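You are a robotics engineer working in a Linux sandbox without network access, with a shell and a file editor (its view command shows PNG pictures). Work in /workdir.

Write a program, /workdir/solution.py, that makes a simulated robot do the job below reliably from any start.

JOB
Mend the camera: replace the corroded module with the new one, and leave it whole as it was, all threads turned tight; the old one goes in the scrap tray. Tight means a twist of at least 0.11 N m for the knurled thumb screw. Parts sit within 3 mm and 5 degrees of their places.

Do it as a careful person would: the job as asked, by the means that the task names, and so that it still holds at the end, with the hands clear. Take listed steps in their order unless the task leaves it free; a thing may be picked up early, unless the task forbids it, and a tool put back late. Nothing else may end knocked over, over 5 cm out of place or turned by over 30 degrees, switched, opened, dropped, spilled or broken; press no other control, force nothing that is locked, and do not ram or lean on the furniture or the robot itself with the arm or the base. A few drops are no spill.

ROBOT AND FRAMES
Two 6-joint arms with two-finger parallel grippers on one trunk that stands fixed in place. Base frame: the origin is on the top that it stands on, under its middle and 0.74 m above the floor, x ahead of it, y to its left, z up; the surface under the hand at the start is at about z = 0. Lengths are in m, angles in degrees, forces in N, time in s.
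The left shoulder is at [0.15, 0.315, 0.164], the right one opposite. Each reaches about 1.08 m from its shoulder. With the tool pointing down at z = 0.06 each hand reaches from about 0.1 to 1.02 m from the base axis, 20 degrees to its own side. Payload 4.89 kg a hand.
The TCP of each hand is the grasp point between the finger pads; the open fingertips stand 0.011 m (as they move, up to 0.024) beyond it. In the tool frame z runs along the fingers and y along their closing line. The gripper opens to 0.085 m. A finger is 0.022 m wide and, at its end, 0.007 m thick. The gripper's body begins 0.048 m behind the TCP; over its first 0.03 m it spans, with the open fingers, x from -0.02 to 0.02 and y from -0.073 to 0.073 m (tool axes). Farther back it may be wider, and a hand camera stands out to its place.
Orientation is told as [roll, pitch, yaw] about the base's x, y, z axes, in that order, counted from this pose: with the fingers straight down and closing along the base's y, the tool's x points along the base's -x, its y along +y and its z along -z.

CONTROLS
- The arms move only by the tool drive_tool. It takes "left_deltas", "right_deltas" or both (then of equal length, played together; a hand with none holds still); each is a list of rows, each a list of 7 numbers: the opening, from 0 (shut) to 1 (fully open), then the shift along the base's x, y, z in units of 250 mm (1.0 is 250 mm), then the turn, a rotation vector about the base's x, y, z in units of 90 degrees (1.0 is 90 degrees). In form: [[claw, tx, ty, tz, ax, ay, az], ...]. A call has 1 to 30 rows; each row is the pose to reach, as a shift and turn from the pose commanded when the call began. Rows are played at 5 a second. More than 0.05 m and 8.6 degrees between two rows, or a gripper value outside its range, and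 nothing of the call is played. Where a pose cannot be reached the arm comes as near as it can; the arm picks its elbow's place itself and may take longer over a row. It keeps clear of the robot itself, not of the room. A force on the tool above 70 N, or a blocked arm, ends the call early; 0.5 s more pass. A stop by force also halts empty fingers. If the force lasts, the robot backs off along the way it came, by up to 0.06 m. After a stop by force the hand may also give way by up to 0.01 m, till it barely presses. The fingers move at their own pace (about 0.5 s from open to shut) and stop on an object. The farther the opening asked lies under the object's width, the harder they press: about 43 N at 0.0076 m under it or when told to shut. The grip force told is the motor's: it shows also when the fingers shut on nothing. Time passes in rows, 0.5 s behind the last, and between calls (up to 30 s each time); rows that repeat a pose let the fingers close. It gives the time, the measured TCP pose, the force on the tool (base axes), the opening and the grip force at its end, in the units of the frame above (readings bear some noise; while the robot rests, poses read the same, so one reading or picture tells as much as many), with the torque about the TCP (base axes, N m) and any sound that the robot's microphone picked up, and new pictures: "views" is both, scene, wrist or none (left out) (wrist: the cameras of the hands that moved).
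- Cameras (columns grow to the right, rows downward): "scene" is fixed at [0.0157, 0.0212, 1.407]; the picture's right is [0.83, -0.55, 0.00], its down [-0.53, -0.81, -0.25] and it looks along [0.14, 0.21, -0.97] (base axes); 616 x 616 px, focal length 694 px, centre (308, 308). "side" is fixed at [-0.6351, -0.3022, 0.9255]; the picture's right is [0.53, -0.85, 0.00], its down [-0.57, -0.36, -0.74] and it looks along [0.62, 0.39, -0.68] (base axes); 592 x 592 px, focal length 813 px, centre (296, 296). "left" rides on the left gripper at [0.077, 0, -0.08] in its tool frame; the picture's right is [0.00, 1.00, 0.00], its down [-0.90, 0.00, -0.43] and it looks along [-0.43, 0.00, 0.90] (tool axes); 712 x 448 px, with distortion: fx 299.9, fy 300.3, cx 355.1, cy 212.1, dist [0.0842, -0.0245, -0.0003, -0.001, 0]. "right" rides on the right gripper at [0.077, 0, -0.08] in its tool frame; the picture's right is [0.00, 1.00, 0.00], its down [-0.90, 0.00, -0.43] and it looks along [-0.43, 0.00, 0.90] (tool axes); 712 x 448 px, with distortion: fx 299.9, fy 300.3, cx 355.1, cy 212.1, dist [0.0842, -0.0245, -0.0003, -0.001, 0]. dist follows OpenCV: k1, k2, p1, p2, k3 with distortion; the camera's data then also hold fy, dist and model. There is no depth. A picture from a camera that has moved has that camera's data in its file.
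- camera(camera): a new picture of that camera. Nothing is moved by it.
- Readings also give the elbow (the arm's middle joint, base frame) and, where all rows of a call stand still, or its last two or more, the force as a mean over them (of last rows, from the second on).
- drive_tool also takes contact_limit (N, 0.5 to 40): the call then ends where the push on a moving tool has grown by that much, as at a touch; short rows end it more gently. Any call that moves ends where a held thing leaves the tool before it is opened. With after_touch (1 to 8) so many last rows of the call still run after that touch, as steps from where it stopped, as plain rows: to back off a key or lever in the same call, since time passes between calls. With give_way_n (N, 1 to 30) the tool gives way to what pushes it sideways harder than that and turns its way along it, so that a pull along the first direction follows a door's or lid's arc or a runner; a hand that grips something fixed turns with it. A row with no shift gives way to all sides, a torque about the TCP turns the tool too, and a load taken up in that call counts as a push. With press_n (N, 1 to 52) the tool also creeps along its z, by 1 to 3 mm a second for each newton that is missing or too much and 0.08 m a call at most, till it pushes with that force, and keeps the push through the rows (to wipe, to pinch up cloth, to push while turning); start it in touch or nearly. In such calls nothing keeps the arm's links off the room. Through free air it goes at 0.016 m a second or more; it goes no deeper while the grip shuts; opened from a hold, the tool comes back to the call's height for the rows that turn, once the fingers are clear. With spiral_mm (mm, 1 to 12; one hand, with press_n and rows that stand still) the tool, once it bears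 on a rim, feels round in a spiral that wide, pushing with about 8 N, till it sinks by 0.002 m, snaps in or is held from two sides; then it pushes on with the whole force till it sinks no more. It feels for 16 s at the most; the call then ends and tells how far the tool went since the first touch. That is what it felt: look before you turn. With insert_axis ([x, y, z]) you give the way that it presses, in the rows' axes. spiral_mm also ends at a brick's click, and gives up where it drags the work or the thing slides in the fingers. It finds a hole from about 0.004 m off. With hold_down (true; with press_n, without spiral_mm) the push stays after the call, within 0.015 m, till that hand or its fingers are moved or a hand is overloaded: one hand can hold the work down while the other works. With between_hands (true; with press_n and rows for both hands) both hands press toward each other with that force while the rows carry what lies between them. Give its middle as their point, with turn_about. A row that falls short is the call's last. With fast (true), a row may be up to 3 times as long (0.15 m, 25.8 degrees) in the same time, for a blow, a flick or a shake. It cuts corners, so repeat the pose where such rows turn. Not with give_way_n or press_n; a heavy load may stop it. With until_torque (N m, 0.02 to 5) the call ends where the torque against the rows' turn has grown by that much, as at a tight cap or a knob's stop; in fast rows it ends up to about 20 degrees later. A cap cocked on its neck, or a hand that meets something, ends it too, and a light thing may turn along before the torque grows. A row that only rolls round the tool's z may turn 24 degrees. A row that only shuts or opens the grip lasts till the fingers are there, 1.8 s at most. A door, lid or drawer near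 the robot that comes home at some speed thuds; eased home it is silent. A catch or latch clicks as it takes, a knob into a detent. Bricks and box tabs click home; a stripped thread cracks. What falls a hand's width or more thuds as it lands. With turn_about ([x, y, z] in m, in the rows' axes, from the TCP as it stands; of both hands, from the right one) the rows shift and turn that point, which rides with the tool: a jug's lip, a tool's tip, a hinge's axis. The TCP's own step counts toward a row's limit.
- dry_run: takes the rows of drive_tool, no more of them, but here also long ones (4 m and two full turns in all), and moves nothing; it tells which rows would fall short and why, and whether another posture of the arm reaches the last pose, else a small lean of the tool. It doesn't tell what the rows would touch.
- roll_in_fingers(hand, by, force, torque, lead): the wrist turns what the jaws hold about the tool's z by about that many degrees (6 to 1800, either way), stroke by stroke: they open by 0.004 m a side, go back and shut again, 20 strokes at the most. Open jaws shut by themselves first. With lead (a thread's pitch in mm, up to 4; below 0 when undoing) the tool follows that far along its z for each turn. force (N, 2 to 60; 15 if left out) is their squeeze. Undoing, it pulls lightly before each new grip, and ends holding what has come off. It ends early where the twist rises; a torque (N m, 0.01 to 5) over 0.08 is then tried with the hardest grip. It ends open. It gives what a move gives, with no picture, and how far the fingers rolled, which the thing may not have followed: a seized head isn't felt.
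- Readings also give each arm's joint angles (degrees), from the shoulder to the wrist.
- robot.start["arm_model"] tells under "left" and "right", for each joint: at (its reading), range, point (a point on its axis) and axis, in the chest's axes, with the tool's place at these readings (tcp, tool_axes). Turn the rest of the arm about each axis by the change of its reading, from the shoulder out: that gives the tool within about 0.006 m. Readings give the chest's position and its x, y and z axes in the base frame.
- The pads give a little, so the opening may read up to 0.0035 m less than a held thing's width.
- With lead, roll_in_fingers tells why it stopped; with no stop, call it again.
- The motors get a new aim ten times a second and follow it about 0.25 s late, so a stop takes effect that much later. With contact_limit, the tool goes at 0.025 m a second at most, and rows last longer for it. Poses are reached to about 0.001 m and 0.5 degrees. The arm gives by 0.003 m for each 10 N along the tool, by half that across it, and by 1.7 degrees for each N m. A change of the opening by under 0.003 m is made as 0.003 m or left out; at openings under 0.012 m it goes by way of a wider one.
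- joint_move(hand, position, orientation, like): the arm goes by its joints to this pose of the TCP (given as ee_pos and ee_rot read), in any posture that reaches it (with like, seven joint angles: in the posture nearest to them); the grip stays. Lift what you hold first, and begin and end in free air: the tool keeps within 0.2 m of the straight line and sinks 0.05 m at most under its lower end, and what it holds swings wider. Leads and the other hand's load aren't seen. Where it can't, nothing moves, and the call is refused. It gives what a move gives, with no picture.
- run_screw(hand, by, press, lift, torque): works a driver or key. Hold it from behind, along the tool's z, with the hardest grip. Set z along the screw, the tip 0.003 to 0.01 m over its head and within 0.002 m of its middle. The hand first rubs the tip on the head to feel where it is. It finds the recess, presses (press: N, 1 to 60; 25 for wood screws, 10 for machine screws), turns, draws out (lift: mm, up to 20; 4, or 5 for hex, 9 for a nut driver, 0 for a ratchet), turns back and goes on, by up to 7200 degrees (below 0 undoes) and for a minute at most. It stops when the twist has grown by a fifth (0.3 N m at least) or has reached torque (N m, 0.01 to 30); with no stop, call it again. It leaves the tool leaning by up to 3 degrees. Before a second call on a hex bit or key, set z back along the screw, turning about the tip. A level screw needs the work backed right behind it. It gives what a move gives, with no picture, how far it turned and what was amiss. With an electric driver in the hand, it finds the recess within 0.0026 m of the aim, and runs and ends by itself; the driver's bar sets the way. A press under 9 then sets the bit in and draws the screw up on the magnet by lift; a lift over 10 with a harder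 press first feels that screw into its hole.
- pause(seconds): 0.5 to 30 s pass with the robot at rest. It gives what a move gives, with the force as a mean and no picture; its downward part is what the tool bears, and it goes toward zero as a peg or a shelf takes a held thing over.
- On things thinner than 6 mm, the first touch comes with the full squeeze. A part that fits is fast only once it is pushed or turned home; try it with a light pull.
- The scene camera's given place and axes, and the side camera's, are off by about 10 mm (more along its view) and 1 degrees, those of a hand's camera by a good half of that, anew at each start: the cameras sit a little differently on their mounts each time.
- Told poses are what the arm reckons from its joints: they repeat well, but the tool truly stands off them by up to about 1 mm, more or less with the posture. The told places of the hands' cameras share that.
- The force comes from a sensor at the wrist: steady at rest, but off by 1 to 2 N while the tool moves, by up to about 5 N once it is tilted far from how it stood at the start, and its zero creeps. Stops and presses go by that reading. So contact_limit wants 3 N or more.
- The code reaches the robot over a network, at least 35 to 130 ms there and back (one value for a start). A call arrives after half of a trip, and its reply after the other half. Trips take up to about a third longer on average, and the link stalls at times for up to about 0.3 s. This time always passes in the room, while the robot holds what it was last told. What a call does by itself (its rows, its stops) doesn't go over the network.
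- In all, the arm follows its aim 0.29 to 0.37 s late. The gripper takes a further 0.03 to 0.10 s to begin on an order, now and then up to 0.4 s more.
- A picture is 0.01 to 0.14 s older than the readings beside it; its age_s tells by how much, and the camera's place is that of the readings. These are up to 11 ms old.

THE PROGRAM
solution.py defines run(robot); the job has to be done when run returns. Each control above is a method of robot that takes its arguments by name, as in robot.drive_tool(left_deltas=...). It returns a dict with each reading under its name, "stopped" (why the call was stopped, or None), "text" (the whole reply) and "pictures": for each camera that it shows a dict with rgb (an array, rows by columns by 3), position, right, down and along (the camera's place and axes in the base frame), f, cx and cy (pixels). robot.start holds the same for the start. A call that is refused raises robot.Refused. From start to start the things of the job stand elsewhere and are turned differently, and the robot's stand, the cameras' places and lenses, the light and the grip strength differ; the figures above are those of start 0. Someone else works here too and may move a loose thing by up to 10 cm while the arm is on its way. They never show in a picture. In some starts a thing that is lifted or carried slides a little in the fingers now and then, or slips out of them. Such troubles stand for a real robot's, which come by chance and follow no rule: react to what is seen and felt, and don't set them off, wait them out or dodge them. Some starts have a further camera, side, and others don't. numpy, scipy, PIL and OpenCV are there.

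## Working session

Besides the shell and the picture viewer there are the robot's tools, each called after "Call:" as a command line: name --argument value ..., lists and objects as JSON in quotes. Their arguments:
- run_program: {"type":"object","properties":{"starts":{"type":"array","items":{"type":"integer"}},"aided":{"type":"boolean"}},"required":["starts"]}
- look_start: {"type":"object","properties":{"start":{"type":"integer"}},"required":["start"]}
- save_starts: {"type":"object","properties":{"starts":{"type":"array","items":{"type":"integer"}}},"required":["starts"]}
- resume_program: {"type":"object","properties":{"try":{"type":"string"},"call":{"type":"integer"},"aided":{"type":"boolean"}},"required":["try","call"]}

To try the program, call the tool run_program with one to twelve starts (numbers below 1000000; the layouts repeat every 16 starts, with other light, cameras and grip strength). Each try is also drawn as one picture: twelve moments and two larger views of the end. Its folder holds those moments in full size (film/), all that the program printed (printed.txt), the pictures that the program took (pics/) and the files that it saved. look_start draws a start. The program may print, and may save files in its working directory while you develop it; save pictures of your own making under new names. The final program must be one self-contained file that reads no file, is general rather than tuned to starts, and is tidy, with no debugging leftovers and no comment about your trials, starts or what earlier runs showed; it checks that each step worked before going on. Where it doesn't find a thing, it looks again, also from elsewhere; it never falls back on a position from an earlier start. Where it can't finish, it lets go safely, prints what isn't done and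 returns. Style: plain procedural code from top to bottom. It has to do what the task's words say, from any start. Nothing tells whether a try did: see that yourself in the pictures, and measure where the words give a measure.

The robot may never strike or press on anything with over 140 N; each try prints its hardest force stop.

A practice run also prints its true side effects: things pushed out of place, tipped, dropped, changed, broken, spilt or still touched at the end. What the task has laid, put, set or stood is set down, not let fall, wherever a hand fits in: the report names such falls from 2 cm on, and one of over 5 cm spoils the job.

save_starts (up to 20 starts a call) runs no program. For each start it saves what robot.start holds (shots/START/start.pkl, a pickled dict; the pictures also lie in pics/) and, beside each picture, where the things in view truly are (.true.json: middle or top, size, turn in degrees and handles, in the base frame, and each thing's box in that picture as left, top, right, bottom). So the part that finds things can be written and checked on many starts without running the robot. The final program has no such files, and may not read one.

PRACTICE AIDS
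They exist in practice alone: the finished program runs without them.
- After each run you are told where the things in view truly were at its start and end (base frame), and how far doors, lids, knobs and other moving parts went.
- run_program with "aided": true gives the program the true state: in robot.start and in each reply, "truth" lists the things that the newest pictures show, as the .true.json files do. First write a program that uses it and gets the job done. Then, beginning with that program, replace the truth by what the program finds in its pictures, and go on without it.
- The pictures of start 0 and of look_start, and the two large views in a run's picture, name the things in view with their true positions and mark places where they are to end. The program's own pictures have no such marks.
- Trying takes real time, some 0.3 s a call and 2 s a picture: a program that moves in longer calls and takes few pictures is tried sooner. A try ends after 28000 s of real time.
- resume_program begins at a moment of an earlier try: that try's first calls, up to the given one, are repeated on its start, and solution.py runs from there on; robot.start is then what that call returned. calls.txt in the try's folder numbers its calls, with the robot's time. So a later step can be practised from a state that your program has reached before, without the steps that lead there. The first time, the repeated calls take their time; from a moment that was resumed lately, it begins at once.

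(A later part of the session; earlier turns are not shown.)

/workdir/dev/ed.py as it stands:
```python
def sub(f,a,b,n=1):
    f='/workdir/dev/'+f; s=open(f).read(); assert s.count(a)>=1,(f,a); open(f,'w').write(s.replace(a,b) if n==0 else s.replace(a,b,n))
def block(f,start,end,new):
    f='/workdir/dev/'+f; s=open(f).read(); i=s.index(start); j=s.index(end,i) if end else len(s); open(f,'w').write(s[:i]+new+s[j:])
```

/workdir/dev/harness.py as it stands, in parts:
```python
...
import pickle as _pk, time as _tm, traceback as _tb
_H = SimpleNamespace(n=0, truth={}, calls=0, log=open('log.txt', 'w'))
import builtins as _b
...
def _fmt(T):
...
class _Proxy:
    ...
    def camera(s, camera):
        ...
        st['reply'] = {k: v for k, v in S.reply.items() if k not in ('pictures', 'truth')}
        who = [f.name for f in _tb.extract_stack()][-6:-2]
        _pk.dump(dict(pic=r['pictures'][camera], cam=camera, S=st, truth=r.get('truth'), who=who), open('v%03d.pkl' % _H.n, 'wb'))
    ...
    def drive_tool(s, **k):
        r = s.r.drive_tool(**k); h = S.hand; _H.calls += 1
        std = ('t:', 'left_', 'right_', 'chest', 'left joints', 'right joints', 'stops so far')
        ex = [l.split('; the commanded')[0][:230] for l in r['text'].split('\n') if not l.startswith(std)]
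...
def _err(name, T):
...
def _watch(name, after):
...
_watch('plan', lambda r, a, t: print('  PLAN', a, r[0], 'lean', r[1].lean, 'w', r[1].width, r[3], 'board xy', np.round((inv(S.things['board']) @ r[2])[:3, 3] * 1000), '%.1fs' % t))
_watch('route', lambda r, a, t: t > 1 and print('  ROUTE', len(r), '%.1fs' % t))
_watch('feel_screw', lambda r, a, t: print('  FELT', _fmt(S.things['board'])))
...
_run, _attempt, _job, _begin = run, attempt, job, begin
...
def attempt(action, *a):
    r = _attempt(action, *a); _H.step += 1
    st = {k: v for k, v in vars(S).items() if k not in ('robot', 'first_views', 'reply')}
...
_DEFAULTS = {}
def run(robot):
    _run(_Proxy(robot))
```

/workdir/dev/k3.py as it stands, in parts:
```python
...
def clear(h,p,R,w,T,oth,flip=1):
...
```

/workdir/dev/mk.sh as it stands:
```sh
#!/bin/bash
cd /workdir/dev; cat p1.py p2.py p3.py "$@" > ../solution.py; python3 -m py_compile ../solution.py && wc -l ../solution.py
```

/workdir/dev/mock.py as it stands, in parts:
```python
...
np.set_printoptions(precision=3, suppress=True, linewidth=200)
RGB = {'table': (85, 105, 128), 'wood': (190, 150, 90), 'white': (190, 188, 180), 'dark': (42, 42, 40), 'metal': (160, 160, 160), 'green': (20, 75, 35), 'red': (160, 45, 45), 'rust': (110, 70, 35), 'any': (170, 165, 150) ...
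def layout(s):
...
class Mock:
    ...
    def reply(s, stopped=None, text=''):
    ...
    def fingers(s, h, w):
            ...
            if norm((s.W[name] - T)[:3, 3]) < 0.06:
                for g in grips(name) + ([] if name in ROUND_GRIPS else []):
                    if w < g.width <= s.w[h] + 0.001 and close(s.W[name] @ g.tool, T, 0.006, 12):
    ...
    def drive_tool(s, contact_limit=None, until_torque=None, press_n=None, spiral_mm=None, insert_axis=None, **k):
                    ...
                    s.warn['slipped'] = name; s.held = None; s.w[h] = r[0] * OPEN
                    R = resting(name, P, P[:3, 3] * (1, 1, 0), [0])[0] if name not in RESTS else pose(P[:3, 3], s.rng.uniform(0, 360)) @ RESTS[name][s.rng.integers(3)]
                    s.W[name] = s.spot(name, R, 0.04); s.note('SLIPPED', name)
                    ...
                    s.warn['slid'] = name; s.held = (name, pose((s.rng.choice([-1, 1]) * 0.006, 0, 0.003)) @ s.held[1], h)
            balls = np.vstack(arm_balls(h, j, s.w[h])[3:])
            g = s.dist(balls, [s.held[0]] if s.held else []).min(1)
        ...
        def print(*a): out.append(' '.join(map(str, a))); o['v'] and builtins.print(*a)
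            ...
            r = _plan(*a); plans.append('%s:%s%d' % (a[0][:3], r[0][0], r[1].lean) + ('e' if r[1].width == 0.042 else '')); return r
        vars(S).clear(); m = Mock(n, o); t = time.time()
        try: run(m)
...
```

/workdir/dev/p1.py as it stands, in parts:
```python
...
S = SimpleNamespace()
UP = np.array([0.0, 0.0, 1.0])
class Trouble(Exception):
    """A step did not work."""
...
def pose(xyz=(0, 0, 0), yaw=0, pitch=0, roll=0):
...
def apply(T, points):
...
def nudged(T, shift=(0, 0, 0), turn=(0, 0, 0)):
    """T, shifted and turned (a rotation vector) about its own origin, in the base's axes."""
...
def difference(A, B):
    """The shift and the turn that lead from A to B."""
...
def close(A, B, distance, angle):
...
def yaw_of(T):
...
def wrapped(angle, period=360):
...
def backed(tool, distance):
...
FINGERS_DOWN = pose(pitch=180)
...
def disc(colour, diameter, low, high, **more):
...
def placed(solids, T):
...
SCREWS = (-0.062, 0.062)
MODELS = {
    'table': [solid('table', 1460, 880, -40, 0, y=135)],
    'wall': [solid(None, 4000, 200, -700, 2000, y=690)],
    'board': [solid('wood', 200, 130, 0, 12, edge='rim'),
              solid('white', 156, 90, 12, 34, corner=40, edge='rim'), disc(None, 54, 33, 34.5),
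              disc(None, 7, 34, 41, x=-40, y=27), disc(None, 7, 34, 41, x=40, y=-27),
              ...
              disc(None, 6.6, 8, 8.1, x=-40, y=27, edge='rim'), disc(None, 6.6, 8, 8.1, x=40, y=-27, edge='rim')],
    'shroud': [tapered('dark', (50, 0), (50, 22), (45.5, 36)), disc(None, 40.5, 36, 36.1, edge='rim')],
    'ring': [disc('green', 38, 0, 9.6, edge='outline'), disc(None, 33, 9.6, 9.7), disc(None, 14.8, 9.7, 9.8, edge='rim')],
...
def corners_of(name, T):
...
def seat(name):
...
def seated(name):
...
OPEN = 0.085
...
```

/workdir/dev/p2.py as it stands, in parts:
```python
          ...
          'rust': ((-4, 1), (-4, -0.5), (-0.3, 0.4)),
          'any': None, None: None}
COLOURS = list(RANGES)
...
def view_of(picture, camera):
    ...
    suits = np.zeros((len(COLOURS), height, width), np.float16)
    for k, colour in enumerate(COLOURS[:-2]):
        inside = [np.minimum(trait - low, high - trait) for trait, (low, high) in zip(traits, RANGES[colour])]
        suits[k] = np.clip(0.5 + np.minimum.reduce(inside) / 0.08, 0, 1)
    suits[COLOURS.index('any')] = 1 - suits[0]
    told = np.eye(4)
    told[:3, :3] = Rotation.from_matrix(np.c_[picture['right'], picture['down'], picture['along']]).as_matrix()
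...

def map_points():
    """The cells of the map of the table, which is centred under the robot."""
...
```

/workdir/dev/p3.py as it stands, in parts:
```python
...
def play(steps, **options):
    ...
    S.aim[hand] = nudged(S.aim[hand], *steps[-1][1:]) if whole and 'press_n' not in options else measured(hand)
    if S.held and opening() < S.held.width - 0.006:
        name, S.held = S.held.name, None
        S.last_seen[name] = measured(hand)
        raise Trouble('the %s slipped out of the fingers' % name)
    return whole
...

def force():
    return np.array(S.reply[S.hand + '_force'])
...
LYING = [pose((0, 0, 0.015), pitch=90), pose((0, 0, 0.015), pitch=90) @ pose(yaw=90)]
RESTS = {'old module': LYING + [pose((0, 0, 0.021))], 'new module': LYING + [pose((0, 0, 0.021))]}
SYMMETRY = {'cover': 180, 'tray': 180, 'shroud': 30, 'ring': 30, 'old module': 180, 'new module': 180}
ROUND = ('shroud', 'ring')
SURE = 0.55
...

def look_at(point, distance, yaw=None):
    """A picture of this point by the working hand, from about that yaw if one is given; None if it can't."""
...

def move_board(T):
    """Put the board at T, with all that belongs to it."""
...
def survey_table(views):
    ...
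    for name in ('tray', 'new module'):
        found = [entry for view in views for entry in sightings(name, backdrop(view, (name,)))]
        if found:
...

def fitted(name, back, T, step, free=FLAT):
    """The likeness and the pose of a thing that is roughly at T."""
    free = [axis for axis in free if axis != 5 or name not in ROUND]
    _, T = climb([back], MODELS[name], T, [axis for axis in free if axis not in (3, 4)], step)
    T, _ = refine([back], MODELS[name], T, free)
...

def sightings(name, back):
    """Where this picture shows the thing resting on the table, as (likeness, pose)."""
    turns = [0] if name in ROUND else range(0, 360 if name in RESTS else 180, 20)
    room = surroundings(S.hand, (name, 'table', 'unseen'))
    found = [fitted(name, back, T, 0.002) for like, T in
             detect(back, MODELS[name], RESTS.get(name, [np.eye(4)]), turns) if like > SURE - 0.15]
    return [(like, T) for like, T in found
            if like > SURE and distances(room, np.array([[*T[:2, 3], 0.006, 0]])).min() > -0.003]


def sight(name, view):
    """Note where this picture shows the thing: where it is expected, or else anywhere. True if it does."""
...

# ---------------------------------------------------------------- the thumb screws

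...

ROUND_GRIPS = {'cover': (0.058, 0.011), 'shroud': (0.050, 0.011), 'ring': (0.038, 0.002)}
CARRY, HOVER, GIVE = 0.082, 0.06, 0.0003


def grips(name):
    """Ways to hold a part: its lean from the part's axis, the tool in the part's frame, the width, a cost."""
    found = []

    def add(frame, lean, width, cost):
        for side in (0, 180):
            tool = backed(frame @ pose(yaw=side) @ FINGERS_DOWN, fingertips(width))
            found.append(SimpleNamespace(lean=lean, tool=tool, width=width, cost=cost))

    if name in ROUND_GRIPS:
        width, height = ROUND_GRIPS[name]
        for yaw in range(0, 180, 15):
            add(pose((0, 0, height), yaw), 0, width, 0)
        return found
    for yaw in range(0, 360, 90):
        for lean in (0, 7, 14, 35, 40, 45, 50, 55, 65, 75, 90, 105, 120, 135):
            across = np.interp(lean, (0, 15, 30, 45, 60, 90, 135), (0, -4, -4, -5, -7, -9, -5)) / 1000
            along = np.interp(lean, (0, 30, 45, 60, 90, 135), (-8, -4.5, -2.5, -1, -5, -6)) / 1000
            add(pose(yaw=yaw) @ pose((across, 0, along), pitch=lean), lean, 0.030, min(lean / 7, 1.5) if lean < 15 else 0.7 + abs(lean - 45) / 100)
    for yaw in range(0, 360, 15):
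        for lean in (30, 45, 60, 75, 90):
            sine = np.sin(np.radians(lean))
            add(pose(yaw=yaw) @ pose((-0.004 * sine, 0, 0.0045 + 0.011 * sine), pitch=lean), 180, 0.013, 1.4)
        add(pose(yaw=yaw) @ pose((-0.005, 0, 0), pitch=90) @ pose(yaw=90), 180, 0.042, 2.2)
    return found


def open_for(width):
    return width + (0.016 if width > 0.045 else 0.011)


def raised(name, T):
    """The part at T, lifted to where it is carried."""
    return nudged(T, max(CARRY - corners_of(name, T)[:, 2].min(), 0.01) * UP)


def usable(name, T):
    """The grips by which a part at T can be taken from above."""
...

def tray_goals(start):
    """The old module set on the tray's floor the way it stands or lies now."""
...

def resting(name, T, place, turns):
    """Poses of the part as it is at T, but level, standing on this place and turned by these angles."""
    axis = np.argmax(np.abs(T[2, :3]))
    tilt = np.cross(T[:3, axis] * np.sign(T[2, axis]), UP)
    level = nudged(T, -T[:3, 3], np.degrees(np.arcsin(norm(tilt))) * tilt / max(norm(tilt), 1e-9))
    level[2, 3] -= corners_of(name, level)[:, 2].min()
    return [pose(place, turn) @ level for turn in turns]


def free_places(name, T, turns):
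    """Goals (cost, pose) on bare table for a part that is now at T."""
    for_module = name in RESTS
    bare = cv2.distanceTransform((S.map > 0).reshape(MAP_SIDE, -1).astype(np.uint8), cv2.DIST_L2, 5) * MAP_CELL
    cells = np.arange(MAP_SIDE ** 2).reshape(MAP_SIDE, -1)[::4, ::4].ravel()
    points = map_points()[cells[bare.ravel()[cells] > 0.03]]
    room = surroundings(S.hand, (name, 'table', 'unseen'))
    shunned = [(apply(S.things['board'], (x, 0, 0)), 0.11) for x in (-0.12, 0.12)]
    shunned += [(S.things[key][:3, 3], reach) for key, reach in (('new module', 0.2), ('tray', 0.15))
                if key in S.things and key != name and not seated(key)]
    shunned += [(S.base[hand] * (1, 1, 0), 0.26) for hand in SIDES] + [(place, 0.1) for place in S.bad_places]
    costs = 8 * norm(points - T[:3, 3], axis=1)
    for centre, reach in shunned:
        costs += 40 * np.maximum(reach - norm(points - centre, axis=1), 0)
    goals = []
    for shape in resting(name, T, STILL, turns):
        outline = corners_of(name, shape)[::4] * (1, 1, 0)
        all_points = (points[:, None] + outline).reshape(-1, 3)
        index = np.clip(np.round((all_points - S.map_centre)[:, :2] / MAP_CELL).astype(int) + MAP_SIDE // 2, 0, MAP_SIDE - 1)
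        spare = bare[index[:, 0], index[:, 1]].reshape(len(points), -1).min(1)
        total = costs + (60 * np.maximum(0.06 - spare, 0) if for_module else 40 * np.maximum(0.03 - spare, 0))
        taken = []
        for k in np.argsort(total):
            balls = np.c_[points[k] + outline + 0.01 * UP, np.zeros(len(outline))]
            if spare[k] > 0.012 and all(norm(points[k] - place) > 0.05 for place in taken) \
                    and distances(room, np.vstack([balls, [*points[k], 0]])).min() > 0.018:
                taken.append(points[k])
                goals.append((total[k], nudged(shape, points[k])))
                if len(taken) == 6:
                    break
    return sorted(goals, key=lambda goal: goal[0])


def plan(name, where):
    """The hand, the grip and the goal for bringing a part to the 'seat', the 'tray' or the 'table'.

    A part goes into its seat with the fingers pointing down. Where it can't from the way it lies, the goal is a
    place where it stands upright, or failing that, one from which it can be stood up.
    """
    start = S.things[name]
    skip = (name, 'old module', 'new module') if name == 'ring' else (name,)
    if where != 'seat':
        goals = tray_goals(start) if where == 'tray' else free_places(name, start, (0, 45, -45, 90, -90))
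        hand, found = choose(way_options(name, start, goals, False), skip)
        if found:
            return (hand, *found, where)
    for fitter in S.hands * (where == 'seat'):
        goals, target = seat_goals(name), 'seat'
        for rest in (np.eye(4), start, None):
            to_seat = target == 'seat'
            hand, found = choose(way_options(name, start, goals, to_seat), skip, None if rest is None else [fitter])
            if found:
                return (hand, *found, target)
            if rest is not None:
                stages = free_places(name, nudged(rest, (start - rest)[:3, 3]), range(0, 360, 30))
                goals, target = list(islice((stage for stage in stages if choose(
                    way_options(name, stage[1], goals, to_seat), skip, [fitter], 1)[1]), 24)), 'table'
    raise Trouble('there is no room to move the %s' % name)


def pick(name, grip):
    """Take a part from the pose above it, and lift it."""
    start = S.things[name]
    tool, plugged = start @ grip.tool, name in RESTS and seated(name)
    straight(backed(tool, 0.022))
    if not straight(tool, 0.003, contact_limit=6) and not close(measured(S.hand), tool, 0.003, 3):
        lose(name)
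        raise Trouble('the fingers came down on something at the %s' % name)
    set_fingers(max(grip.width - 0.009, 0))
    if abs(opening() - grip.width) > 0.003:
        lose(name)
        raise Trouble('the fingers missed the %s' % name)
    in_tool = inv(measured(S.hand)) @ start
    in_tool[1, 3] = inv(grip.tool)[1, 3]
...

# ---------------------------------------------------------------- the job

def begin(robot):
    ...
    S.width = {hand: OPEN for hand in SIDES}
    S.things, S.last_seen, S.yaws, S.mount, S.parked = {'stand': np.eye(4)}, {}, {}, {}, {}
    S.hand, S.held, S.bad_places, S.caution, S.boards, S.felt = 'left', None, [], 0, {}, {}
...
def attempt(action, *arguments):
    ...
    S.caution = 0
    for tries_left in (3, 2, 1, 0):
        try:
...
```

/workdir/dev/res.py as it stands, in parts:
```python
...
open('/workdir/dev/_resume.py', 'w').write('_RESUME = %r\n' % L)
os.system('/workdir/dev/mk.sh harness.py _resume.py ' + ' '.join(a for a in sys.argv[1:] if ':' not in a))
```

```bash
cd /workdir; python3 - <<'E'
exec(open('dev/ed.py').read())
sub('p1.py',"disc(None, 40.5, 36, 36.1, edge='rim')","disc('hollow', 40.5, 36, 36.1, edge='rim')")
sub('p2.py',"          'any': None, None: None}","          'hollow': None, 'any': None, None: None}")
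sub('p2.py',"enumerate(COLOURS[:-2])","enumerate(COLOURS[:-3])")
sub('p2.py',"    suits[COLOURS.index('any')] = 1 - suits[0]\n","    suits[COLOURS.index('hollow')] = np.maximum(suits[COLOURS.index('dark')], suits[COLOURS.index('green')])\n    suits[COLOURS.index('any')] = 1 - suits[0]\n")
sub('p2.py',"def map_points():",'''def gathered(backs, solids, point, most=3):
    """The places near this point where the pictures agree on something unexplained in the thing's colours."""
    steps = np.arange(-0.12, 0.121, 0.006)
    grid = np.stack(np.meshgrid(point[0] + steps, point[1] + steps, np.arange(0.005, 0.09, 0.008)), -1).reshape(-1, 3)
    size, votes = np.median(np.ptp(np.vstack([s.points for s in solids]), axis=0)), np.zeros(len(grid))
    for back in backs:
        own = back.view.suits[[k for k in colours_of(solids) if k != UNKNOWN]].max(0) * (1 - back.usual) * back.known
        camera = inv(eye(back.view))
        own = cv2.GaussianBlur(own.astype(np.float32), (0, 0), 0.35 * size * back.view.K[0, 0] / apply(camera, point)[2])
        spots = np.clip(np.round(pixels(back.view, apply(camera, grid))), 0, np.array(own.shape[::-1]) - 1).astype(int)
        votes += np.sqrt(own[spots[:, 1], spots[:, 0]])
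    places = []
    while len(places) < most and votes.max() > 0.25 * len(backs):
        places.append(grid[votes.argmax()])
        votes[norm(grid - places[-1], axis=1) < 0.8 * size] = 0
    return places


def fit_freely(backs, solids, starts):
    """The pose that explains the pictures best, from the best of these starts, and how surely (0 to 1)."""
    starts = sorted(starts, key=lambda T: -sum(gain(back, solids, T) for back in backs))[:6]
    found = []
    for _, T in sorted((climb(backs, solids, T, FREE, 0.006, 2) for T in starts), key=lambda result: -result[0])[:3]:
        _, T = climb(backs, solids, T, FREE, 0.002, 2)
        found.append(judged(backs, solids, T))
    return max(found, key=lambda entry: entry[0])


def judged(backs, solids, T):
    T, share = refine(backs, solids, T, FREE, reaches=(6, 3, 2))
    return (share + np.median([likeness(back, solids, T) for back in backs])) / 2, T


def map_points():''')

# ---- moving
sub('p3.py','''    if S.held and opening() < S.held.width - 0.006:
        name, S.held = S.held.name, None
        S.last_seen[name] = measured(hand)
        raise Trouble''','''    if S.held and opening() < S.held.width - 0.004:
        name, S.last_seen[S.held.name] = S.held.name, held_pose()
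        S.held = None
        raise Trouble''')
sub('p3.py','''def force():''','''def held_pose():
    return measured(S.hand) @ S.held.in_tool


def force():''')

# ---- looking
block('p3.py','def look_at(','def move_board(','''def look_at(point, distance, yaw=None, unlike=()):
    """A picture of this point by the working hand: from about that yaw, or from another side than those pictures.

    None if the hand can't get there.
    """
    sight_line = [balls_along((0.077, 0, -0.08), (0.012, 0, distance - 0.05), 0.008)]
    options = []
    for turn in range(0, 360, 15):
        for pitch, roll in ((0, 0), (20, 0), (-20, 0), (0, 20), (0, -20), (40, 0), (-40, 0)):
            T = backed(pose(point, turn, pitch, roll) @ FINGERS_DOWN, distance)
            cost = (abs(pitch) + abs(roll)) / 40 + (0 if yaw is None else abs(wrapped(turn - yaw)) / 25)
            cost += sum(max(3 - 14 * norm(apply(T, sight_line[0][0, :3]) - view.told[:3, 3]), 0) for view in unlike)
            options.append((cost, [(T, OPEN, sight_line)], T))
    _, T = choose(options, skip=('cover', 'shroud', 'tray'), hands=[S.hand], most=30)
    if T is None:
        return None
    go(T, OPEN)
    return photo()


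''')
block('p3.py','def sight(name, view)','# ---------------------------------------------------------------- the thumb screws','''def resting(name, T, place, turns):
    """Poses of the thing as it is at T, but level, standing on this place and turned by these angles."""
    upward = T[2, :3] * (np.abs(T[2, :3]) == np.abs(T[2, :3]).max())
    if name in ROUND:
        upward = T[2, :3] * ((0, 0, 1) if abs(T[2, 2]) > 0.7 else (1, 1, 0))
    tilt = np.cross(T[:3, :3] @ upward / norm(upward), UP)
    level = nudged(T, -T[:3, 3], np.degrees(np.arcsin(norm(tilt))) * tilt / max(norm(tilt), 1e-9))
    level[2, 3] -= corners_of(name, level)[:, 2].min()
    return [pose(place, turn) @ level for turn in turns]


def levelled(name, T):
    return resting(name, T, T[:3, 3] * (1, 1, 0), [0])[0]


def note(name, T):
    """Note that the thing is at T. Of the ways round that look alike, it is taken to have turned the least."""
    before = S.things.get(name, S.last_seen.get(name, T))
    alike = [T @ pose(yaw=turn) for turn in range(0, 360, 2 if name in ROUND else 180)]
    S.things[name] = min(alike, key=lambda T: norm(difference(before, T)[1]))


def sight(name, view):
    """Note where this picture shows the thing: where it is expected, or else anywhere. True if it does."""
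    back = backdrop(view, (name,))
    like, T = fitted(name, back, S.things[name], 0.003)
    if like < SURE + 0.1:
        like, T = max([(like, T)] + sightings(name, back, SURE + 0.1), key=lambda entry: entry[0])
    if like < SURE:
        return False
    note(name, T)
    update_map(backdrop(view))
    return True


def lose(name):
    if name in S.things:
        S.last_seen[name] = S.things.pop(name)


def attitudes(name):
    """Ways in which a thing may have come to lie."""
    if name in ('cover', 'tray'):
        return [pose(yaw=turn) for turn in range(0, 180, 15)]
    return [pose(yaw=turn, pitch=tilt) @ pose(yaw=spin) for tilt in (0, 30, 60, 90, 120)
            for turn in range(0, 360 if tilt else 1, 30) for spin in range(0, 1 if name in ROUND else 180, 45)]


def locate(name, views, point):
    """How surely, and where, these pictures show a thing that lies anyhow near this point."""
    backs = [backdrop(view) for view in views]
    for back in backs:
        back.usual[~back.known], back.known = 0.6, ~back.hidden
    coloured = np.vstack([s.points for s in MODELS[name] if s.colour])
    middle = pose((coloured.min(0) + coloured.max(0)) / 2)
    solids = placed(MODELS[name], inv(middle))
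    found = [fit_freely(backs, solids, [nudged(T, place) for T in attitudes(name)])
             for place in gathered(backs, solids, point)]
    if name in SEATS and norm((seat(name)[:3, 3] - point)[:2]) < 0.1:
        found += [judged(backs, solids, seat(name) @ middle), fit_freely(backs, solids, [seat(name) @ middle])]
    sure, T = max(found, key=lambda entry: entry[0], default=(0, middle))
    return sure, T @ inv(middle)


def examine(name, point):
    """Look at this place from three sides, and note how the thing lies there. True if it is there."""
    for _ in range(2):
        point, views = np.array([*point[:2], 0.03]), []
        for _ in range(3):
            views += filter(None, [look_at(point, 0.13, unlike=views)])
        sure, T = locate(name, views, point) if len(views) > 1 else (0, None)
        if sure < SURE - 0.15 or norm((T[:3, 3] - point)[:2]) < 0.05:
            break
        point = T[:3, 3]
    if sure < SURE:
        return False
    rests = [levelled(name, T)]
    if name in SEATS:
        turn = yaw_of(inv(seat(name)) @ T)
        rests.append(seat(name) @ pose(yaw=turn if name in ROUND else 180 * round(turn / 180)))
    note(name, next((rest for rest in rests if close(rest, T, 0.0025, 6 if name in RESTS else 2.5)), T))
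    return True


def search(name):
    """Look for a thing: where it was last, where the scene camera suggests, then all over the table."""
    lose(name)
    take_over(S.hands[0])
    last = S.last_seen.get(name, S.things['board'])[:3, 3] * (1, 1, 0)
    if name in S.last_seen and examine(name, last):
        return
    hints = [T[:3, 3] for _, T in sightings(name, backdrop(photo('scene')), SURE)]
    grid = [apply(S.things['board'], (x, y, 0))
            for x in np.arange(-0.48, 0.5, 0.16) for y in np.arange(-0.21, 0.4, 0.16)]
    for point in hints + sorted(grid, key=lambda point: norm(point - last)):
        view = look_at(point, 0.24)
        found = [] if view is None else sightings(name, backdrop(view), SURE - 0.2)
        if found and examine(name, max(found, key=lambda entry: entry[0])[1][:3, 3]):
            return
    raise Trouble('the %s was not found' % name)


def look_again(name):
    """Make sure of where a thing is, by a look from nearby."""
    before = S.things.get(name)
    view = None if before is None else look_at(before[:3, 3], 0.17)
    if before is None or (view is not None and not (sight(name, view) and close(before, S.things[name], 0.02, 30))):
        search(name)


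''')
sub('p3.py','''def sightings(name, back):
    """Where this picture shows the thing resting on the table, as (likeness, pose)."""
    turns = [0] if name in ROUND else range(0, 360 if name in RESTS else 180, 20)''','''def sightings(name, back, least):
    """Where this picture shows the thing resting on the table, with at least that likeness, as (likeness, pose)."""
    turns = [0] if name == 'ring' else range(0, 360 if name in RESTS else 180, 20)''')
sub('p3.py',"if like > SURE - 0.15]\n    return [(like, T) for like, T in found\n            if like > SURE and","if like > least - 0.15]\n    return [(like, T) for like, T in found\n            if like > least and")
sub('p3.py',"sightings(name, backdrop(view, (name,)))]","sightings(name, backdrop(view, (name,)), SURE)]")
sub('p3.py','''RESTS = {'old module': LYING + [pose((0, 0, 0.021))], 'new module': LYING + [pose((0, 0, 0.021))]}
SYMMETRY = {'cover': 180, 'tray': 180, 'shroud': 30, 'ring': 30, 'old module': 180, 'new module': 180}
ROUND = ('shroud', 'ring')''','''MODULES, ROUND = ('old module', 'new module'), ('shroud', 'ring')
RESTS = {name: LYING + [pose((0, 0, 0.021))] for name in MODULES}
RESTS['shroud'] = [np.eye(4), pose((0, 0, 0.025), pitch=90)]''')
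sub('p3.py',"6 if name in RESTS else 2.5","6 if name in MODULES else 2.5")
sub('p3.py',"    free = [axis for axis in free if axis != 5 or name not in ROUND]\n    _, T = climb([back], MODELS[name], T, [axis for axis in free if axis not in (3, 4)], step)",
 "    free = FLAT[:2] if name in ROUND and abs(T[2, 2]) > 0.99 else FLAT\n    _, T = climb([back], MODELS[name], T, free, step)")
sub('p3.py',"def fitted(name, back, T, step, free=FLAT):","def fitted(name, back, T, step):")

# ---- parts
block('p3.py','ROUND_GRIPS = ','def open_for(','''ROUND_GRIPS = {'cover': (0.058, 0.011), 'shroud': (0.050, 0.011), 'ring': (0.038, 0.002)}
CARRY, HOVER, GIVE = 0.082, 0.06, 0.0003
PECKS = [apply(pose(yaw=turn), (0.0012 * k, 0, 0)) for k in (1, 2) for turn in range(0, 360, 60 // k)]


def grips(name, level):
    """Ways to hold a part: its lean from the part's axis, the tool in the part's frame, the width, a cost."""
    found = []

    def add(yaw, across, along, lean, width, cost, twist=0):
        frame = pose(yaw=yaw) @ pose((across, 0, along), pitch=lean) @ pose(yaw=twist)
        for side in (0, 180):
            tool = backed(frame @ pose(yaw=side) @ FINGERS_DOWN, fingertips(width))
            found.append(SimpleNamespace(lean=lean, tool=tool, width=width, cost=cost))

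    if name in ROUND_GRIPS:
        width, height = ROUND_GRIPS[name]
        for yaw in range(0, 360, 15):
            if yaw < 180:
                add(yaw, 0, height, 0, width, 0)
            if not level:
                add(yaw, 0, height + 0.003, 0, width, 0.6)
                for lean in (20,) if name == 'cover' else (20, 45, 135):
                    sine = np.sin(np.radians(lean))
                    along = height + 0.011 * sine if lean < 90 else {'shroud': 0.004, 'ring': 0}[name]
                    add(yaw, -0.007 * sine, along, lean, width, 1)
        return found
    for yaw in range(0, 360, 90):
        for lean in (0, 7, 14, 35, 40, 45, 50, 55, 65, 75, 90, 105, 120, 135):
            across = np.interp(lean, (0, 15, 30, 45, 60, 90, 135), (0, -4, -4, -5, -7, -9, -5)) / 1000
            along = np.interp(lean, (0, 30, 45, 60, 90, 135), (-8, -4.5, -2.5, -1, -5, -6)) / 1000
            add(yaw, across, along, lean, 0.030, min(lean / 7, 1.5) if lean < 15 else 0.7 + abs(lean - 45) / 100)
        add(yaw, 0, -0.004, 0, 0.030, 1.6)
    for yaw in range(0, 360, 15):
        for lean in (30, 45, 60, 75, 90):
            sine = np.sin(np.radians(lean))
            add(yaw, -0.004 * sine, 0.0045 + 0.011 * sine, lean, 0.013, 1.4)
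        add(yaw, -0.005, 0, 90, 0.042, 2.2, twist=90)
    return found


''')
block('p3.py','def usable(','def tray_goals(','''def steady(name, T):
    """True if a part at T sits in its seat or rests flat on the table."""
    return close(T, seat(name), 0.003, 181) and T[2, 2] > 0.999 or close(T, levelled(name, T), 0.001, 1)


def way_options(name, start, goals, to_seat):
    """Options for taking a part from start, from above, to one of the goals (cost, pose)."""
    options, lifted = [], raised(name, start)
    goals = [(cost, goal, raised(name, goal)) for cost, goal in goals]
    for grip in grips(name, steady(name, start) and start[2, 2] > 0.99):
        tool, cant = start @ grip.tool, abs((start @ grip.tool)[2, 1])
        if tool[2, 2] > -0.4 or cant > (0.6 if grip.width == 0.030 else 0.95) or to_seat and grip.lean > 15:
            continue
        wide, load = open_for(grip.width), carried(name, inv(grip.tool))
        taking = [(tool, wide, ()), (backed(tool, HOVER), wide, ()), (lifted @ grip.tool, grip.width, load)]
        for cost, goal, above in goals:
            leaving = [(goal @ grip.tool, grip.width + 0.008, ()), (above @ grip.tool, grip.width, load),
                       (backed(goal @ grip.tool, HOVER), grip.width + 0.008, ())]
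            if to_seat and name in MODULES:
                leaving.append((nudged(goal, -0.016 * UP) @ grip.tool, None, ()))
            if leaving[0][0][2, 2] < -0.4:
                options.append((cost + grip.cost + cant, taking + leaving, (grip, goal)))
    return options


def seat_goals(name):
    turns = [0] if name == 'cover' else range(0, 360, 30 if name in ROUND else 180)
    return [(0.5 * (turn > 0) * (name in ROUND), seat(name) @ pose(yaw=turn)) for turn in turns]


''')
block('p3.py','def resting(name, T, place, turns):\n    """Poses of the part','def free_places(','')
sub('p3.py',"    for_module = name in RESTS\n","")
sub('p3.py',"if for_module else","if name in MODULES else")
block('p3.py','def plan(','# ---------------------------------------------------------------- the job','''def plan(name, where):
    """The hand, the grip and the goal for bringing a part to the 'seat', the 'tray' or the 'table', or a 'stage'.

    A part goes into its seat with the fingers pointing down, and onto the table upright. Where it can't from the
    way it lies, the goal is a stage from which it can, or failing that, one from which it can be stood up.
    """
    start = S.things[name]
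    upright = pose(start[:3, 3], yaw_of(start))
    lying = start if start[2, 2] > -0.7 else start @ pose(pitch=90)
    for fitter in S.hands:
        if where == 'seat':
            goals, rests = seat_goals(name), [upright, lying, None]
        elif where == 'table':
            turns = (0, 45, -45, 90, -90) if start[2, 2] > 0.9 else range(0, 360, 30)
            goals, rests = free_places(name, upright, turns), [lying, None]
        else:
            goals, rests = tray_goals(start), [upright, None]
        target = where
        for rest in rests:
            to_seat = target == 'seat'
            if steady(name, start) or not to_seat:
                hands = None if rest is None else [fitter]
                hand, found = choose(way_options(name, start, goals, to_seat), (name,), hands)
                if found:
                    return (hand, *found, target)
            if rest is not None:
                stages = (stage for stage in free_places(name, rest, range(0, 360, 30))
                          if choose(way_options(name, stage[1], goals, to_seat), (name,), [fitter], 1)[1])
                goals, target = list(islice(stages, 24)), 'stage'
    raise Trouble('there is no room to move the %s' % name)


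def pick(name, grip):
    """Take a part from the pose above it, and lift it."""
    start, from_seat = S.things[name], seated(name)
    tool, plugged = start @ grip.tool, name in MODULES and from_seat
    lose(name)
    straight(backed(tool, 0.022))
    if not straight(tool, 0.003, contact_limit=6) and not close(measured(S.hand), tool, 0.003, 3):
        raise Trouble('the fingers came down on something at the %s' % name)
    set_fingers(max(grip.width - 0.009, 0))
    if abs(opening() - grip.width) > 0.003:
        raise Trouble('the fingers missed the %s' % name)
    in_tool = inv(measured(S.hand)) @ start
    in_tool[1, 3] = inv(grip.tool)[1, 3]
    if name in MODULES:
        in_tool[:3, :3] = grip.tool[:3, :3].T
    S.held = SimpleNamespace(name=name, width=opening(), in_tool=in_tool, from_seat=from_seat)
    if not shift_by((0.026 if plugged else 0.014) * UP, 0.002, **({} if plugged else {'contact_limit': 15})) \\
            or force()[2] < -12:
        straight(tool, 0.004)
        S.held, S.things[name] = None, start
        if name == 'cover' and from_seat:
            S.undone = {x: THREAD - 360 for x in SCREWS}
        raise Trouble('the %s is stuck' % name)
    if not straight(raised(name, start) @ grip.tool):
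        raise Trouble('the hand was held up while lifting the %s' % name)


def check_hold(view, finely):
    """See how the held part sits in the fingers. Go by that if it has slid, or if it is wanted finely.

    A part that comes from its seat is known to sit true, and so shows how far the camera errs.
    """
    held = S.held
    if held.name in MODULES:
        return
    back = backdrop(view)
    back.known = ~back.hidden
    back.view = SimpleNamespace(**{**vars(view), 'told': inv(measured(S.hand)) @ view.told})
    starts = [nudged(held.in_tool, (0, 0, out), (0, pitch, 0))
              for out, pitch in ((0, 0), (0, 10), (0, -10), (-0.006, 0), (0.006, 0), (0.012, 0))]
    free = (0, 1, 2, 4, 5) if held.name == 'cover' else (0, 1, 2, 4)
    T, share = max((refine([back], MODELS[held.name], T, free, reaches=(12, 6, 3, 2)) for T in starts),
                   key=lambda fit: fit[1])
    if share < 0.6:
        return
    if held.from_seat and close(T, held.in_tool, 0.003, 2.5):
        S.camera_errs[S.hand, held.name] = difference(T, held.in_tool)
    T = nudged(T, *S.camera_errs.get((S.hand, held.name), (STILL, STILL)))
    T[1, 3] = held.in_tool[1, 3]
    if finely or not close(T, held.in_tool, 0.003, 4):
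        held.in_tool = T


def carry_to(goals):
    """Carry the held part to above the best of these goals (cost, pose). Gives that goal."""
    held = S.held
    grip, load = inv(held.in_tool), carried(held.name, held.in_tool)
    _, goal = choose([(cost, [(goal @ grip, held.width + 0.008, ()), (raised(held.name, goal) @ grip, held.width, load)],
                       goal) for cost, goal in goals], hands=[S.hand])
    if goal is None:
        raise Trouble('there is no room to put down the %s as it is held' % held.name)
    go(raised(held.name, goal) @ grip)
    return goal


def height_over(goal):
    return held_pose()[2, 3] - goal[2, 3]


def let_go():
    held, S.last_seen[S.held.name] = S.held, held_pose()
    S.held = None
    set_fingers(held.width + 0.008)


def draw_back():
    straight(backed(S.aim[S.hand], HOVER))


def lower(goal, free_above):
    """Lower the held part toward the goal till it bears on something. Gives its height over the goal."""
    if height_over(goal) < free_above or shift_by((free_above - height_over(goal)) * UP, 0.005, contact_limit=6):
        shift_by(-(height_over(goal) + 0.008) * UP, 0.002, contact_limit=4)
    return height_over(goal)


def set_down(goal):
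    """Lower the held part onto the table or into the tray, and let go."""
    name = S.held.name
    if lower(goal, 0.018) > 0.018:
        S.bad_places.append(goal[:3, 3])
        raise Trouble('something is in the way under the %s' % name)
    let_go()
    draw_back()
    S.things[name] = nudged(goal, (S.last_seen[name] - goal)[:3, 3] * (1, 1, 0))


def ease_in(goal, free_above, idle):
    """Lower the held part as far as it goes with a light push, giving way where it is pushed aside."""
    height = lower(goal, free_above)
    for _ in range(4):
        if height < 0.002:
            break
        aside = (force() - idle) * (1, 1, 0)
        shift_by(aside * min(GIVE, 0.001 / max(norm(aside), 0.1)) * (norm(aside) > 1.5))
        shift_by(-(height + 0.003) * UP, 0.002, contact_limit=8)
        before, height = height, height_over(goal)
        if before - height < 0.0007:
            break
    return height


def plug_in(goal, idle):
    """Push the held module home and try it with a light pull. True if it is fast."""
    for push in (28, 40):
        if shift_by(-0.025 * UP, 0.0015, contact_limit=push) or height_over(goal) > 0.002:
            shift_by(-(push + 12 + idle - force()[2]) * GIVE * UP, 0.0015)
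        for _ in range(6):
            pull = idle - force()[2]
            if height_over(goal) > 0.0025 and pull > -3:
                break
            if pull > 2.5:
                return True
            shift_by((min(pull + 15, 4) - pull) * GIVE * UP)
    return False


def press_cover():
    """Press the cover home with the open fingertips. True if they find it flat on the base."""
    shift_by(-0.016 * UP, 0.002, contact_limit=8)
    return apply(measured(S.hand), (0, 0, fingertips(opening())))[2] < SEATS['cover'] + 0.008 + 0.002


def put_in_seat(goal):
    """Lower the held part into its seat, trying round about if it catches, and let go."""
    name, aim, idle = S.held.name, S.aim[S.hand], force()
    mouth = 0.002 if name in ROUND else 0.0055
    height = ease_in(goal, 0.022 if name == 'ring' else 0.015, idle)
    for peck in PECKS:
        if height < mouth:
            break
        shift_by(0.003 * UP)
        straight(nudged(aim, peck + (S.aim[S.hand] - aim)[2, 3] * UP))
        height = ease_in(goal, 0.1, idle)
    if height > mouth or (name in MODULES and not plug_in(goal, idle[2])):
        if name in MODULES:  # its plug, which is hard to see, may stand crosswise
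            S.held.in_tool = S.held.in_tool @ pose(yaw=90)
        raise Trouble('the %s does not go into its seat' % name)
    let_go()
    if name == 'cover' and not press_cover():
        raise Trouble('the cover does not lie flat on the base')
    draw_back()
    S.things[name] = goal


def in_tray():
    """True if the old module lies in the tray."""
    corners = corners_of('old module', inv(S.things['tray']) @ S.things['old module'])
    return (np.abs(corners[:, :2]) < (0.066, 0.051)).all() and corners[:, 2].min() < 0.01


def shift_part(name, grip, goal, target):
    """Take the part from the pose above it, bring it to the goal, and see that it is there."""
    pick(name, grip)
    if target == 'seat' and name == 'cover':
        check_hold(photo(), True)
    carry_to([(0, goal)])
    view, before = photo(), held_pose()
    check_hold(view, target == 'seat' and name in ROUND)
    if target == 'tray':
        if not sight('tray', view):
            lose('tray')
            raise Trouble('the tray is not where it was')
        if norm((S.things['tray'] - goal)[:2, 3]) > 0.01:
            goal = carry_to(tray_goals(goal))
    if not close(before, held_pose(), 0.0002, 0.2):
        carry_to([(0, goal)])
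    (put_in_seat if target == 'seat' else set_down)(goal)
    back = backdrop(photo(), (name,))
    back.known = ~back.hidden
    like, T = fitted(name, back, S.things[name], 0.002)
    if like < SURE - 0.1 or not close(T, S.things[name], 0.004 if target == 'seat' else 0.01, 15):
        search(name)


def bring(name, where):
    """Bring a part to its 'seat', into the 'tray' or onto the 'table'."""
    for _ in range(8):
        if where == 'tray':
            look_again('tray')
        if not seated(name):
            look_again(name)
        if where == 'tray' and in_tray():
            return
        if name == 'cover' and seated(name):
            for x in [x for x in SCREWS if S.undone[x] < THREAD]:
                undo_screw(x)
        hand, grip, goal, target = plan(name, where)
        known = hand in S.mount
        take_over(hand)
        if not known:
            continue
        start = S.things[name]
        go(backed(start @ grip.tool, HOVER), open_for(grip.width))
        if steady(name, start) and not seated(name):
            if not sight(name, photo()):
                lose(name)
            if name not in S.things or not close(start, S.things[name], 0.008, 10):
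                continue
        shift_part(name, grip, goal, target)
        if target == where and (seated(name) if where == 'seat' else where == 'table' or in_tray()):
            return
    raise Trouble('the %s could not be brought to the %s' % (name, where))


def recover():
    """After a mishap: lay down what the hand holds, and lift the hand clear."""
    for _ in range(3):
        try:
            if S.held:
                name, T = S.held.name, held_pose()
                shift_by((raised(name, T) - T)[2, 3] * UP)
                goals = [goal for rest in (T, S.last_seen[name])
                         for goal in free_places(name, nudged(rest, (T - rest)[:3, 3]), range(0, 360, 30))]
                set_down(carry_to(goals))
        except Trouble as trouble:
            print('Mishap:', trouble)
    if S.held:
        name, S.last_seen[S.held.name], S.held = S.held.name, held_pose(), None
        shift_by(-(corners_of(name, S.last_seen[name])[:, 2].min() + 0.01) * UP, 0.004, contact_limit=4)
    set_fingers(min(max(opening() + 0.008, S.width[S.hand]), OPEN))
    shift_by(max(0.15 - S.aim[S.hand][2, 3], 0) * UP)


''')
sub('p3.py',"S.things, S.last_seen, S.yaws, S.mount,","S.things, S.last_seen, S.camera_errs, S.mount,")
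sub('p3.py',"for tries_left in (3, 2, 1, 0):","for tries_left in range(5, -1, -1):")
# mock + harness
sub('mock.py',"for g in grips(name) + ([] if name in ROUND_GRIPS else []):","for g in grips(name, False):")
sub('mock.py',"name in RESTS","name in MODULES",0)
sub('mock.py',"name not in RESTS","name not in MODULES",0)
sub('mock.py',"'any': (170, 165, 150),","'any': (170, 165, 150), 'hollow': (40, 40, 40),")
sub('mock.py',"""            balls = np.vstack(arm_balls""","""            if not s.held and contact_limit and 0.06 < s.w[h] < 0.07 and close(s.W['cover'], s.B @ pose((0, 0, 0.034)), 0.004, 181) and apply(T, (0, 0, fingertips(s.w[h])))[2] < 0.0415: s.cmd[h] = s.act[h] = before; return s.reply('touch')
            balls = np.vstack(arm_balls""")
E
grep -n "in RESTS\|S.yaws\|SYMMETRY" dev/p3.py; dev/mk.sh; OMP_NUM_THREADS=1 timeout 500 python3 dev/mock.py 1 5 -v | tail -50 | cut -c1-200
```

```text
268:    turns = [0] if name == 'ring' else range(0, 360 if name in RESTS else 180, 20)
1622 ../solution.py
Done: fit the ring
    [mock] gripped shroud
    [mock] released shroud [0.    0.    0.028]
Done: fit the shroud
    [mock] gripped cover
    [mock] released cover [ 0.    -0.     0.034]
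Done: fit the cover
Thumb screw tightened to 0.18 N m.
Done: tighten a thumb screw
Thumb screw tightened to 0.18 N m.
Done: tighten a thumb screw
The camera is mended.
1 OK t=745 calls=399 looks=58 cpu=33 new:r90 new:r60 new:r7      [mock] gripped cover     [mock] released cover [-0.148  0.113  0.   ]     [mock] gripped shroud     [mock] released shroud [-0.035  0.1
Done: find the camera
Done: find the new module
Done: find the tray
Done: undo a thumb screw
Done: undo a thumb screw
    [mock] gripped cover
    [mock] released cover [-0.143  0.123  0.   ]
Done: take off the cover
    [mock] gripped shroud
    [mock] released shroud [-0.03   0.123  0.   ]
Done: take off the shroud
    [mock] gripped ring
    [mock] released ring [0.013 0.166 0.   ]
Done: take off the ring
    [mock] gripped old module
    [mock] released old module [0.245 0.103 0.025]
Done: scrap the old module
    [mock] gripped new module
    [mock] released new module [ 0.196 -0.188  0.021]
    [mock] gripped new module
    [mock] released new module [-0.    -0.     0.045]
Done: fit the new module
    [mock] gripped ring
    [mock] released ring [-0.    -0.001  0.048]
Done: fit the ring
    [mock] gripped shroud
    [mock] released shroud [ 0.    -0.     0.028]
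Done: fit the shroud
    [mock] gripped cover
    [mock] released cover [-0.    -0.     0.034]
Done: fit the cover
Thumb screw tightened to 0.18 N m.
Done: tighten a thumb screw
Thumb screw tightened to 0.18 N m.
Done: tighten a thumb screw
The camera is mended.
5 OK t=647 calls=328 looks=39 cpu=19 new:r40 new:r7      [mock] gripped cover     [mock] released cover [-0.143  0.123  0.   ]     [mock] gripped shroud     [mock] released shroud [-0.03   0.123  0.  
```

```bash
cd /workdir; python3 - <<'E'
exec(open('dev/ed.py').read())
sub('harness.py',"""        r = s.r.drive_tool(**k); h = S.hand; _H.calls += 1
""","""        h = S.hand; names = [f.name for f in _tb.extract_stack()]
        if S.held is not None and S.held is not _H.held:
            _H.held = S.held; _H.when = _H.rng.choice(['lift', 'go', 'lower'], p=[.35, .4, .25]) if _H.rng.random() < _DROPS.get(S.held.name, 0) and _H.drops < _DROPS.get('most', 4) and _H.step_drops < 1 else None
        stage = 'lift' if names[-5:-3] == ['pick', 'straight'] else 'go' if 'carry_to' in names else 'lower' if 'lower' in names else None
        if S.held is not None and _H.when and stage == _H.when:
            rows = k[h + '_deltas']; at = int(_H.rng.integers(max(len(rows) - 1, 1))); grip = rows[0][0]; _H.when = None; _H.drops += 1; _H.step_drops += 1
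            k[h + '_deltas'] = [list(x) if i < at else [min((S.held.width + 0.007) / OPEN, 1)] + list(x[1:]) for i, x in enumerate(rows[:at + 2])]
            s.r.drive_tool(**k); _H.calls += 1
            r = s.r.drive_tool(**{h + '_deltas': [[grip, 0, 0, 0, 0, 0, 0]] * 2}); r = dict(r); r['stopped'] = 'emulated'
            _b.print('  DROP', S.held.name, stage); print('  DROP', S.held.name, stage, at, len(rows), 'board xyz', np.round((inv(S.things['board']) @ pose(r[h + '_ee_pos']))[:3, 3] * 1000))
        else: r = s.r.drive_tool(**k)
        _H.calls += 1
""")
sub('harness.py',"_H = SimpleNamespace(n=0,","_DROPS = {}\n_H = SimpleNamespace(held=None, when=None, drops=0, step_drops=0, n=0,")
sub('harness.py',"r = _attempt(action, *a); _H.step += 1","r = _attempt(action, *a); _H.step += 1; _H.step_drops = 0")
sub('harness.py',"def run(robot):\n","def run(robot):\n    _H.rng = np.random.default_rng(int(robot.start['pictures']['scene']['rgb'].sum()) if robot.start.get('pictures') else 1)\n")
sub('harness.py',"_watch('route',","""_watch('locate', lambda r, a, t: print('  LOCATE', a[0], 'sure %.2f' % r[0], _fmt(r[1]), 'tilt %.0f' % np.degrees(np.arccos(np.clip(r[1][2, 2], -1, 1))), 'board', np.round((inv(S.things['board']) @ r[1])[:3, 3] * 1000), _err(a[0], r[1]), '%.1fs' % t))
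_check_hold = check_hold
def check_hold(view, finely):
    before = held_pose(); _check_hold(view, finely); d = difference(before, held_pose())
    print('  HOLD', S.held.name, finely, np.round(d[0] * 1000, 1), np.round(d[1], 1), 'was', _err(S.held.name, before).split(' truth')[0], 'now', _err(S.held.name, held_pose()), 'own yaw %.1f' % yaw_of(held_pose()))
_watch('ease_in', lambda r, a, t: print('  EASED %.1f' % (r * 1000)))
_watch('press_cover', lambda r, a, t: print('  PRESSED %.1f' % (1000 * apply(measured(S.hand), (0, 0, fingertips(opening())))[2] - 42)))
_watch('route',""")
sub('harness.py',"who = [f.name for f in _tb.extract_stack()][-6:-2]","who = [f.name for f in _tb.extract_stack() if f.name not in ('wrap', '<lambda>')][-6:-2]")
open('dev/drops.py','w').write("_DROPS = {'cover': 0.3, 'shroud': 0.4, 'ring': 0.4, 'old module': 0.5, 'new module': 0.35, 'most': 5}\n")
E
export OMP_NUM_THREADS=1; (for k in 1 2 3 4; do timeout 250 python3 dev/mock.py 5 slip=$k after=40; done > /tmp/m1.txt 2>&1 & for k in 5 6 8 9; do timeout 250 python3 dev/mock.py 5 slip=$k after=120; done > /tmp/m2.txt 2>&1; wait); cat /tmp/m1.txt /tmp/m2.txt | cut -c1-330
```

```text
5 FAIL t=297 calls=141 looks=18 cpu=27  {'slipped': 'cover', 'hit cover': (126, np.float64(-0.003))} Mishap: the cover slipped out of the fingers Mishap: the fingers missed the cover Mishap: the fingers missed the cover Mishap: there is no room to move the cover Mishap: there is no room to move the cover Mishap: there is no room
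5 FAIL t=298 calls=148 looks=21 cpu=25  {'slipped': 'shroud'} Mishap: the shroud slipped out of the fingers Mishap: there is no room to move the shroud Mishap: there is no room to move the shroud Mishap: there is no room to move the shroud Mishap: there is no room to move the shroud Mishap: there is no room to move the shroud St
5 OK t=689 calls=354 looks=47 cpu=23 new:r40 new:r7 {'slipped': 'ring'} Mishap: the ring slipped out of the fingers
5 OK t=695 calls=354 looks=47 cpu=25 old:r90e new:r45 new:r7 {'slipped': 'old module'} Mishap: the old module slipped out of the fingers
5 OK t=691 calls=351 looks=46 cpu=28 new:r40 new:r45 new:r7 {'slipped': 'new module'} Mishap: the new module slipped out of the fingers
5 OK t=754 calls=384 looks=56 cpu=29 new:r40 new:r7 new:r45 new:r7 {'slipped': 'new module'} Mishap: the new module slipped out of the fingers
5 OK t=686 calls=352 looks=46 cpu=24 new:r40 new:r7 {'slipped': 'shroud'} Mishap: the shroud slipped out of the fingers
5 FAIL t=562 calls=296 looks=52 cpu=46 new:r40 new:r7 {'slipped': 'cover'} Mishap: the cover slipped out of the fingers Mishap: the fingers missed the cover Mishap: the fingers missed the cover Mishap: the fingers missed the cover Mishap: the fingers missed the cover Mishap: the fingers missed the cover Stopped: the fingers miss
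```

```bash
cd /workdir; python3 - <<'E'
exec(open('dev/ed.py').read())
sub('mock.py',"        vars(S).clear(); m = Mock(n, o)","""        if '_locate' not in globals(): _locate = locate
        def locate(name, *a):
            r = _locate(name, *a); d = difference(m.W[name], r[1])
            o['v'] and builtins.print('    LOCATE', name, '%.2f' % r[0], 'err', d[0] * 1000, d[1], 'true', (inv(m.B) @ m.W[name])[:3, 3]); return r
        vars(S).clear(); m = Mock(n, o)""")
E
export OMP_NUM_THREADS=1; (timeout 250 python3 dev/mock.py 5 slip=1 after=40 save=1 -v | grep -A8 SLIPPED | head -12 > /tmp/m1.txt 2>&1 &  timeout 250 python3 dev/mock.py 5 slip=2 after=40 -v | grep -A6 SLIPPED | head -8 > /tmp/m2.txt 2>&1; wait); cat /tmp/m1.txt /tmp/m2.txt | cut -c1-200
```

```text
    [mock] SLIPPED cover
Mishap: the cover slipped out of the fingers
    LOCATE cover 0.83 err [-0.299  0.376 26.014] [-0.647  0.247 -0.006] true [ 0. -0.  0.]
    [mock] gripped shroud
Mishap: the fingers missed the cover
    [mock] released shroud [-0.     0.     0.028]
    LOCATE cover 0.77 err [ 0.102 -0.146 26.209] [0.214 0.02  0.036] true [ 0. -0.  0.]
    [mock] gripped shroud
Mishap: the fingers missed the cover
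--
5 FAIL t=297 calls=141 looks=18 cpu=25  {'slipped': 'cover', 'hit cover': (126, np.float64(-0.003))}     [mock] gripped cover     [mock] SLIPPED cover Mishap: the cover slipped out of the fingers     
    [mock] SLIPPED shroud
Mishap: the shroud slipped out of the fingers
    LOCATE shroud 0.83 err [-0.917 -1.406 33.312] [-84.124 151.059   3.88 ] true [-0.045 -0.106  0.   ]
    LOCATE shroud 0.77 err [-0.027 -0.24   0.903] [-0.835  1.164 70.171] true [-0.045 -0.106  0.   ]
Mishap: there is no room to move the shroud
Mishap: there is no room to move the shroud
Mishap: there is no room to move the shroud
--
```

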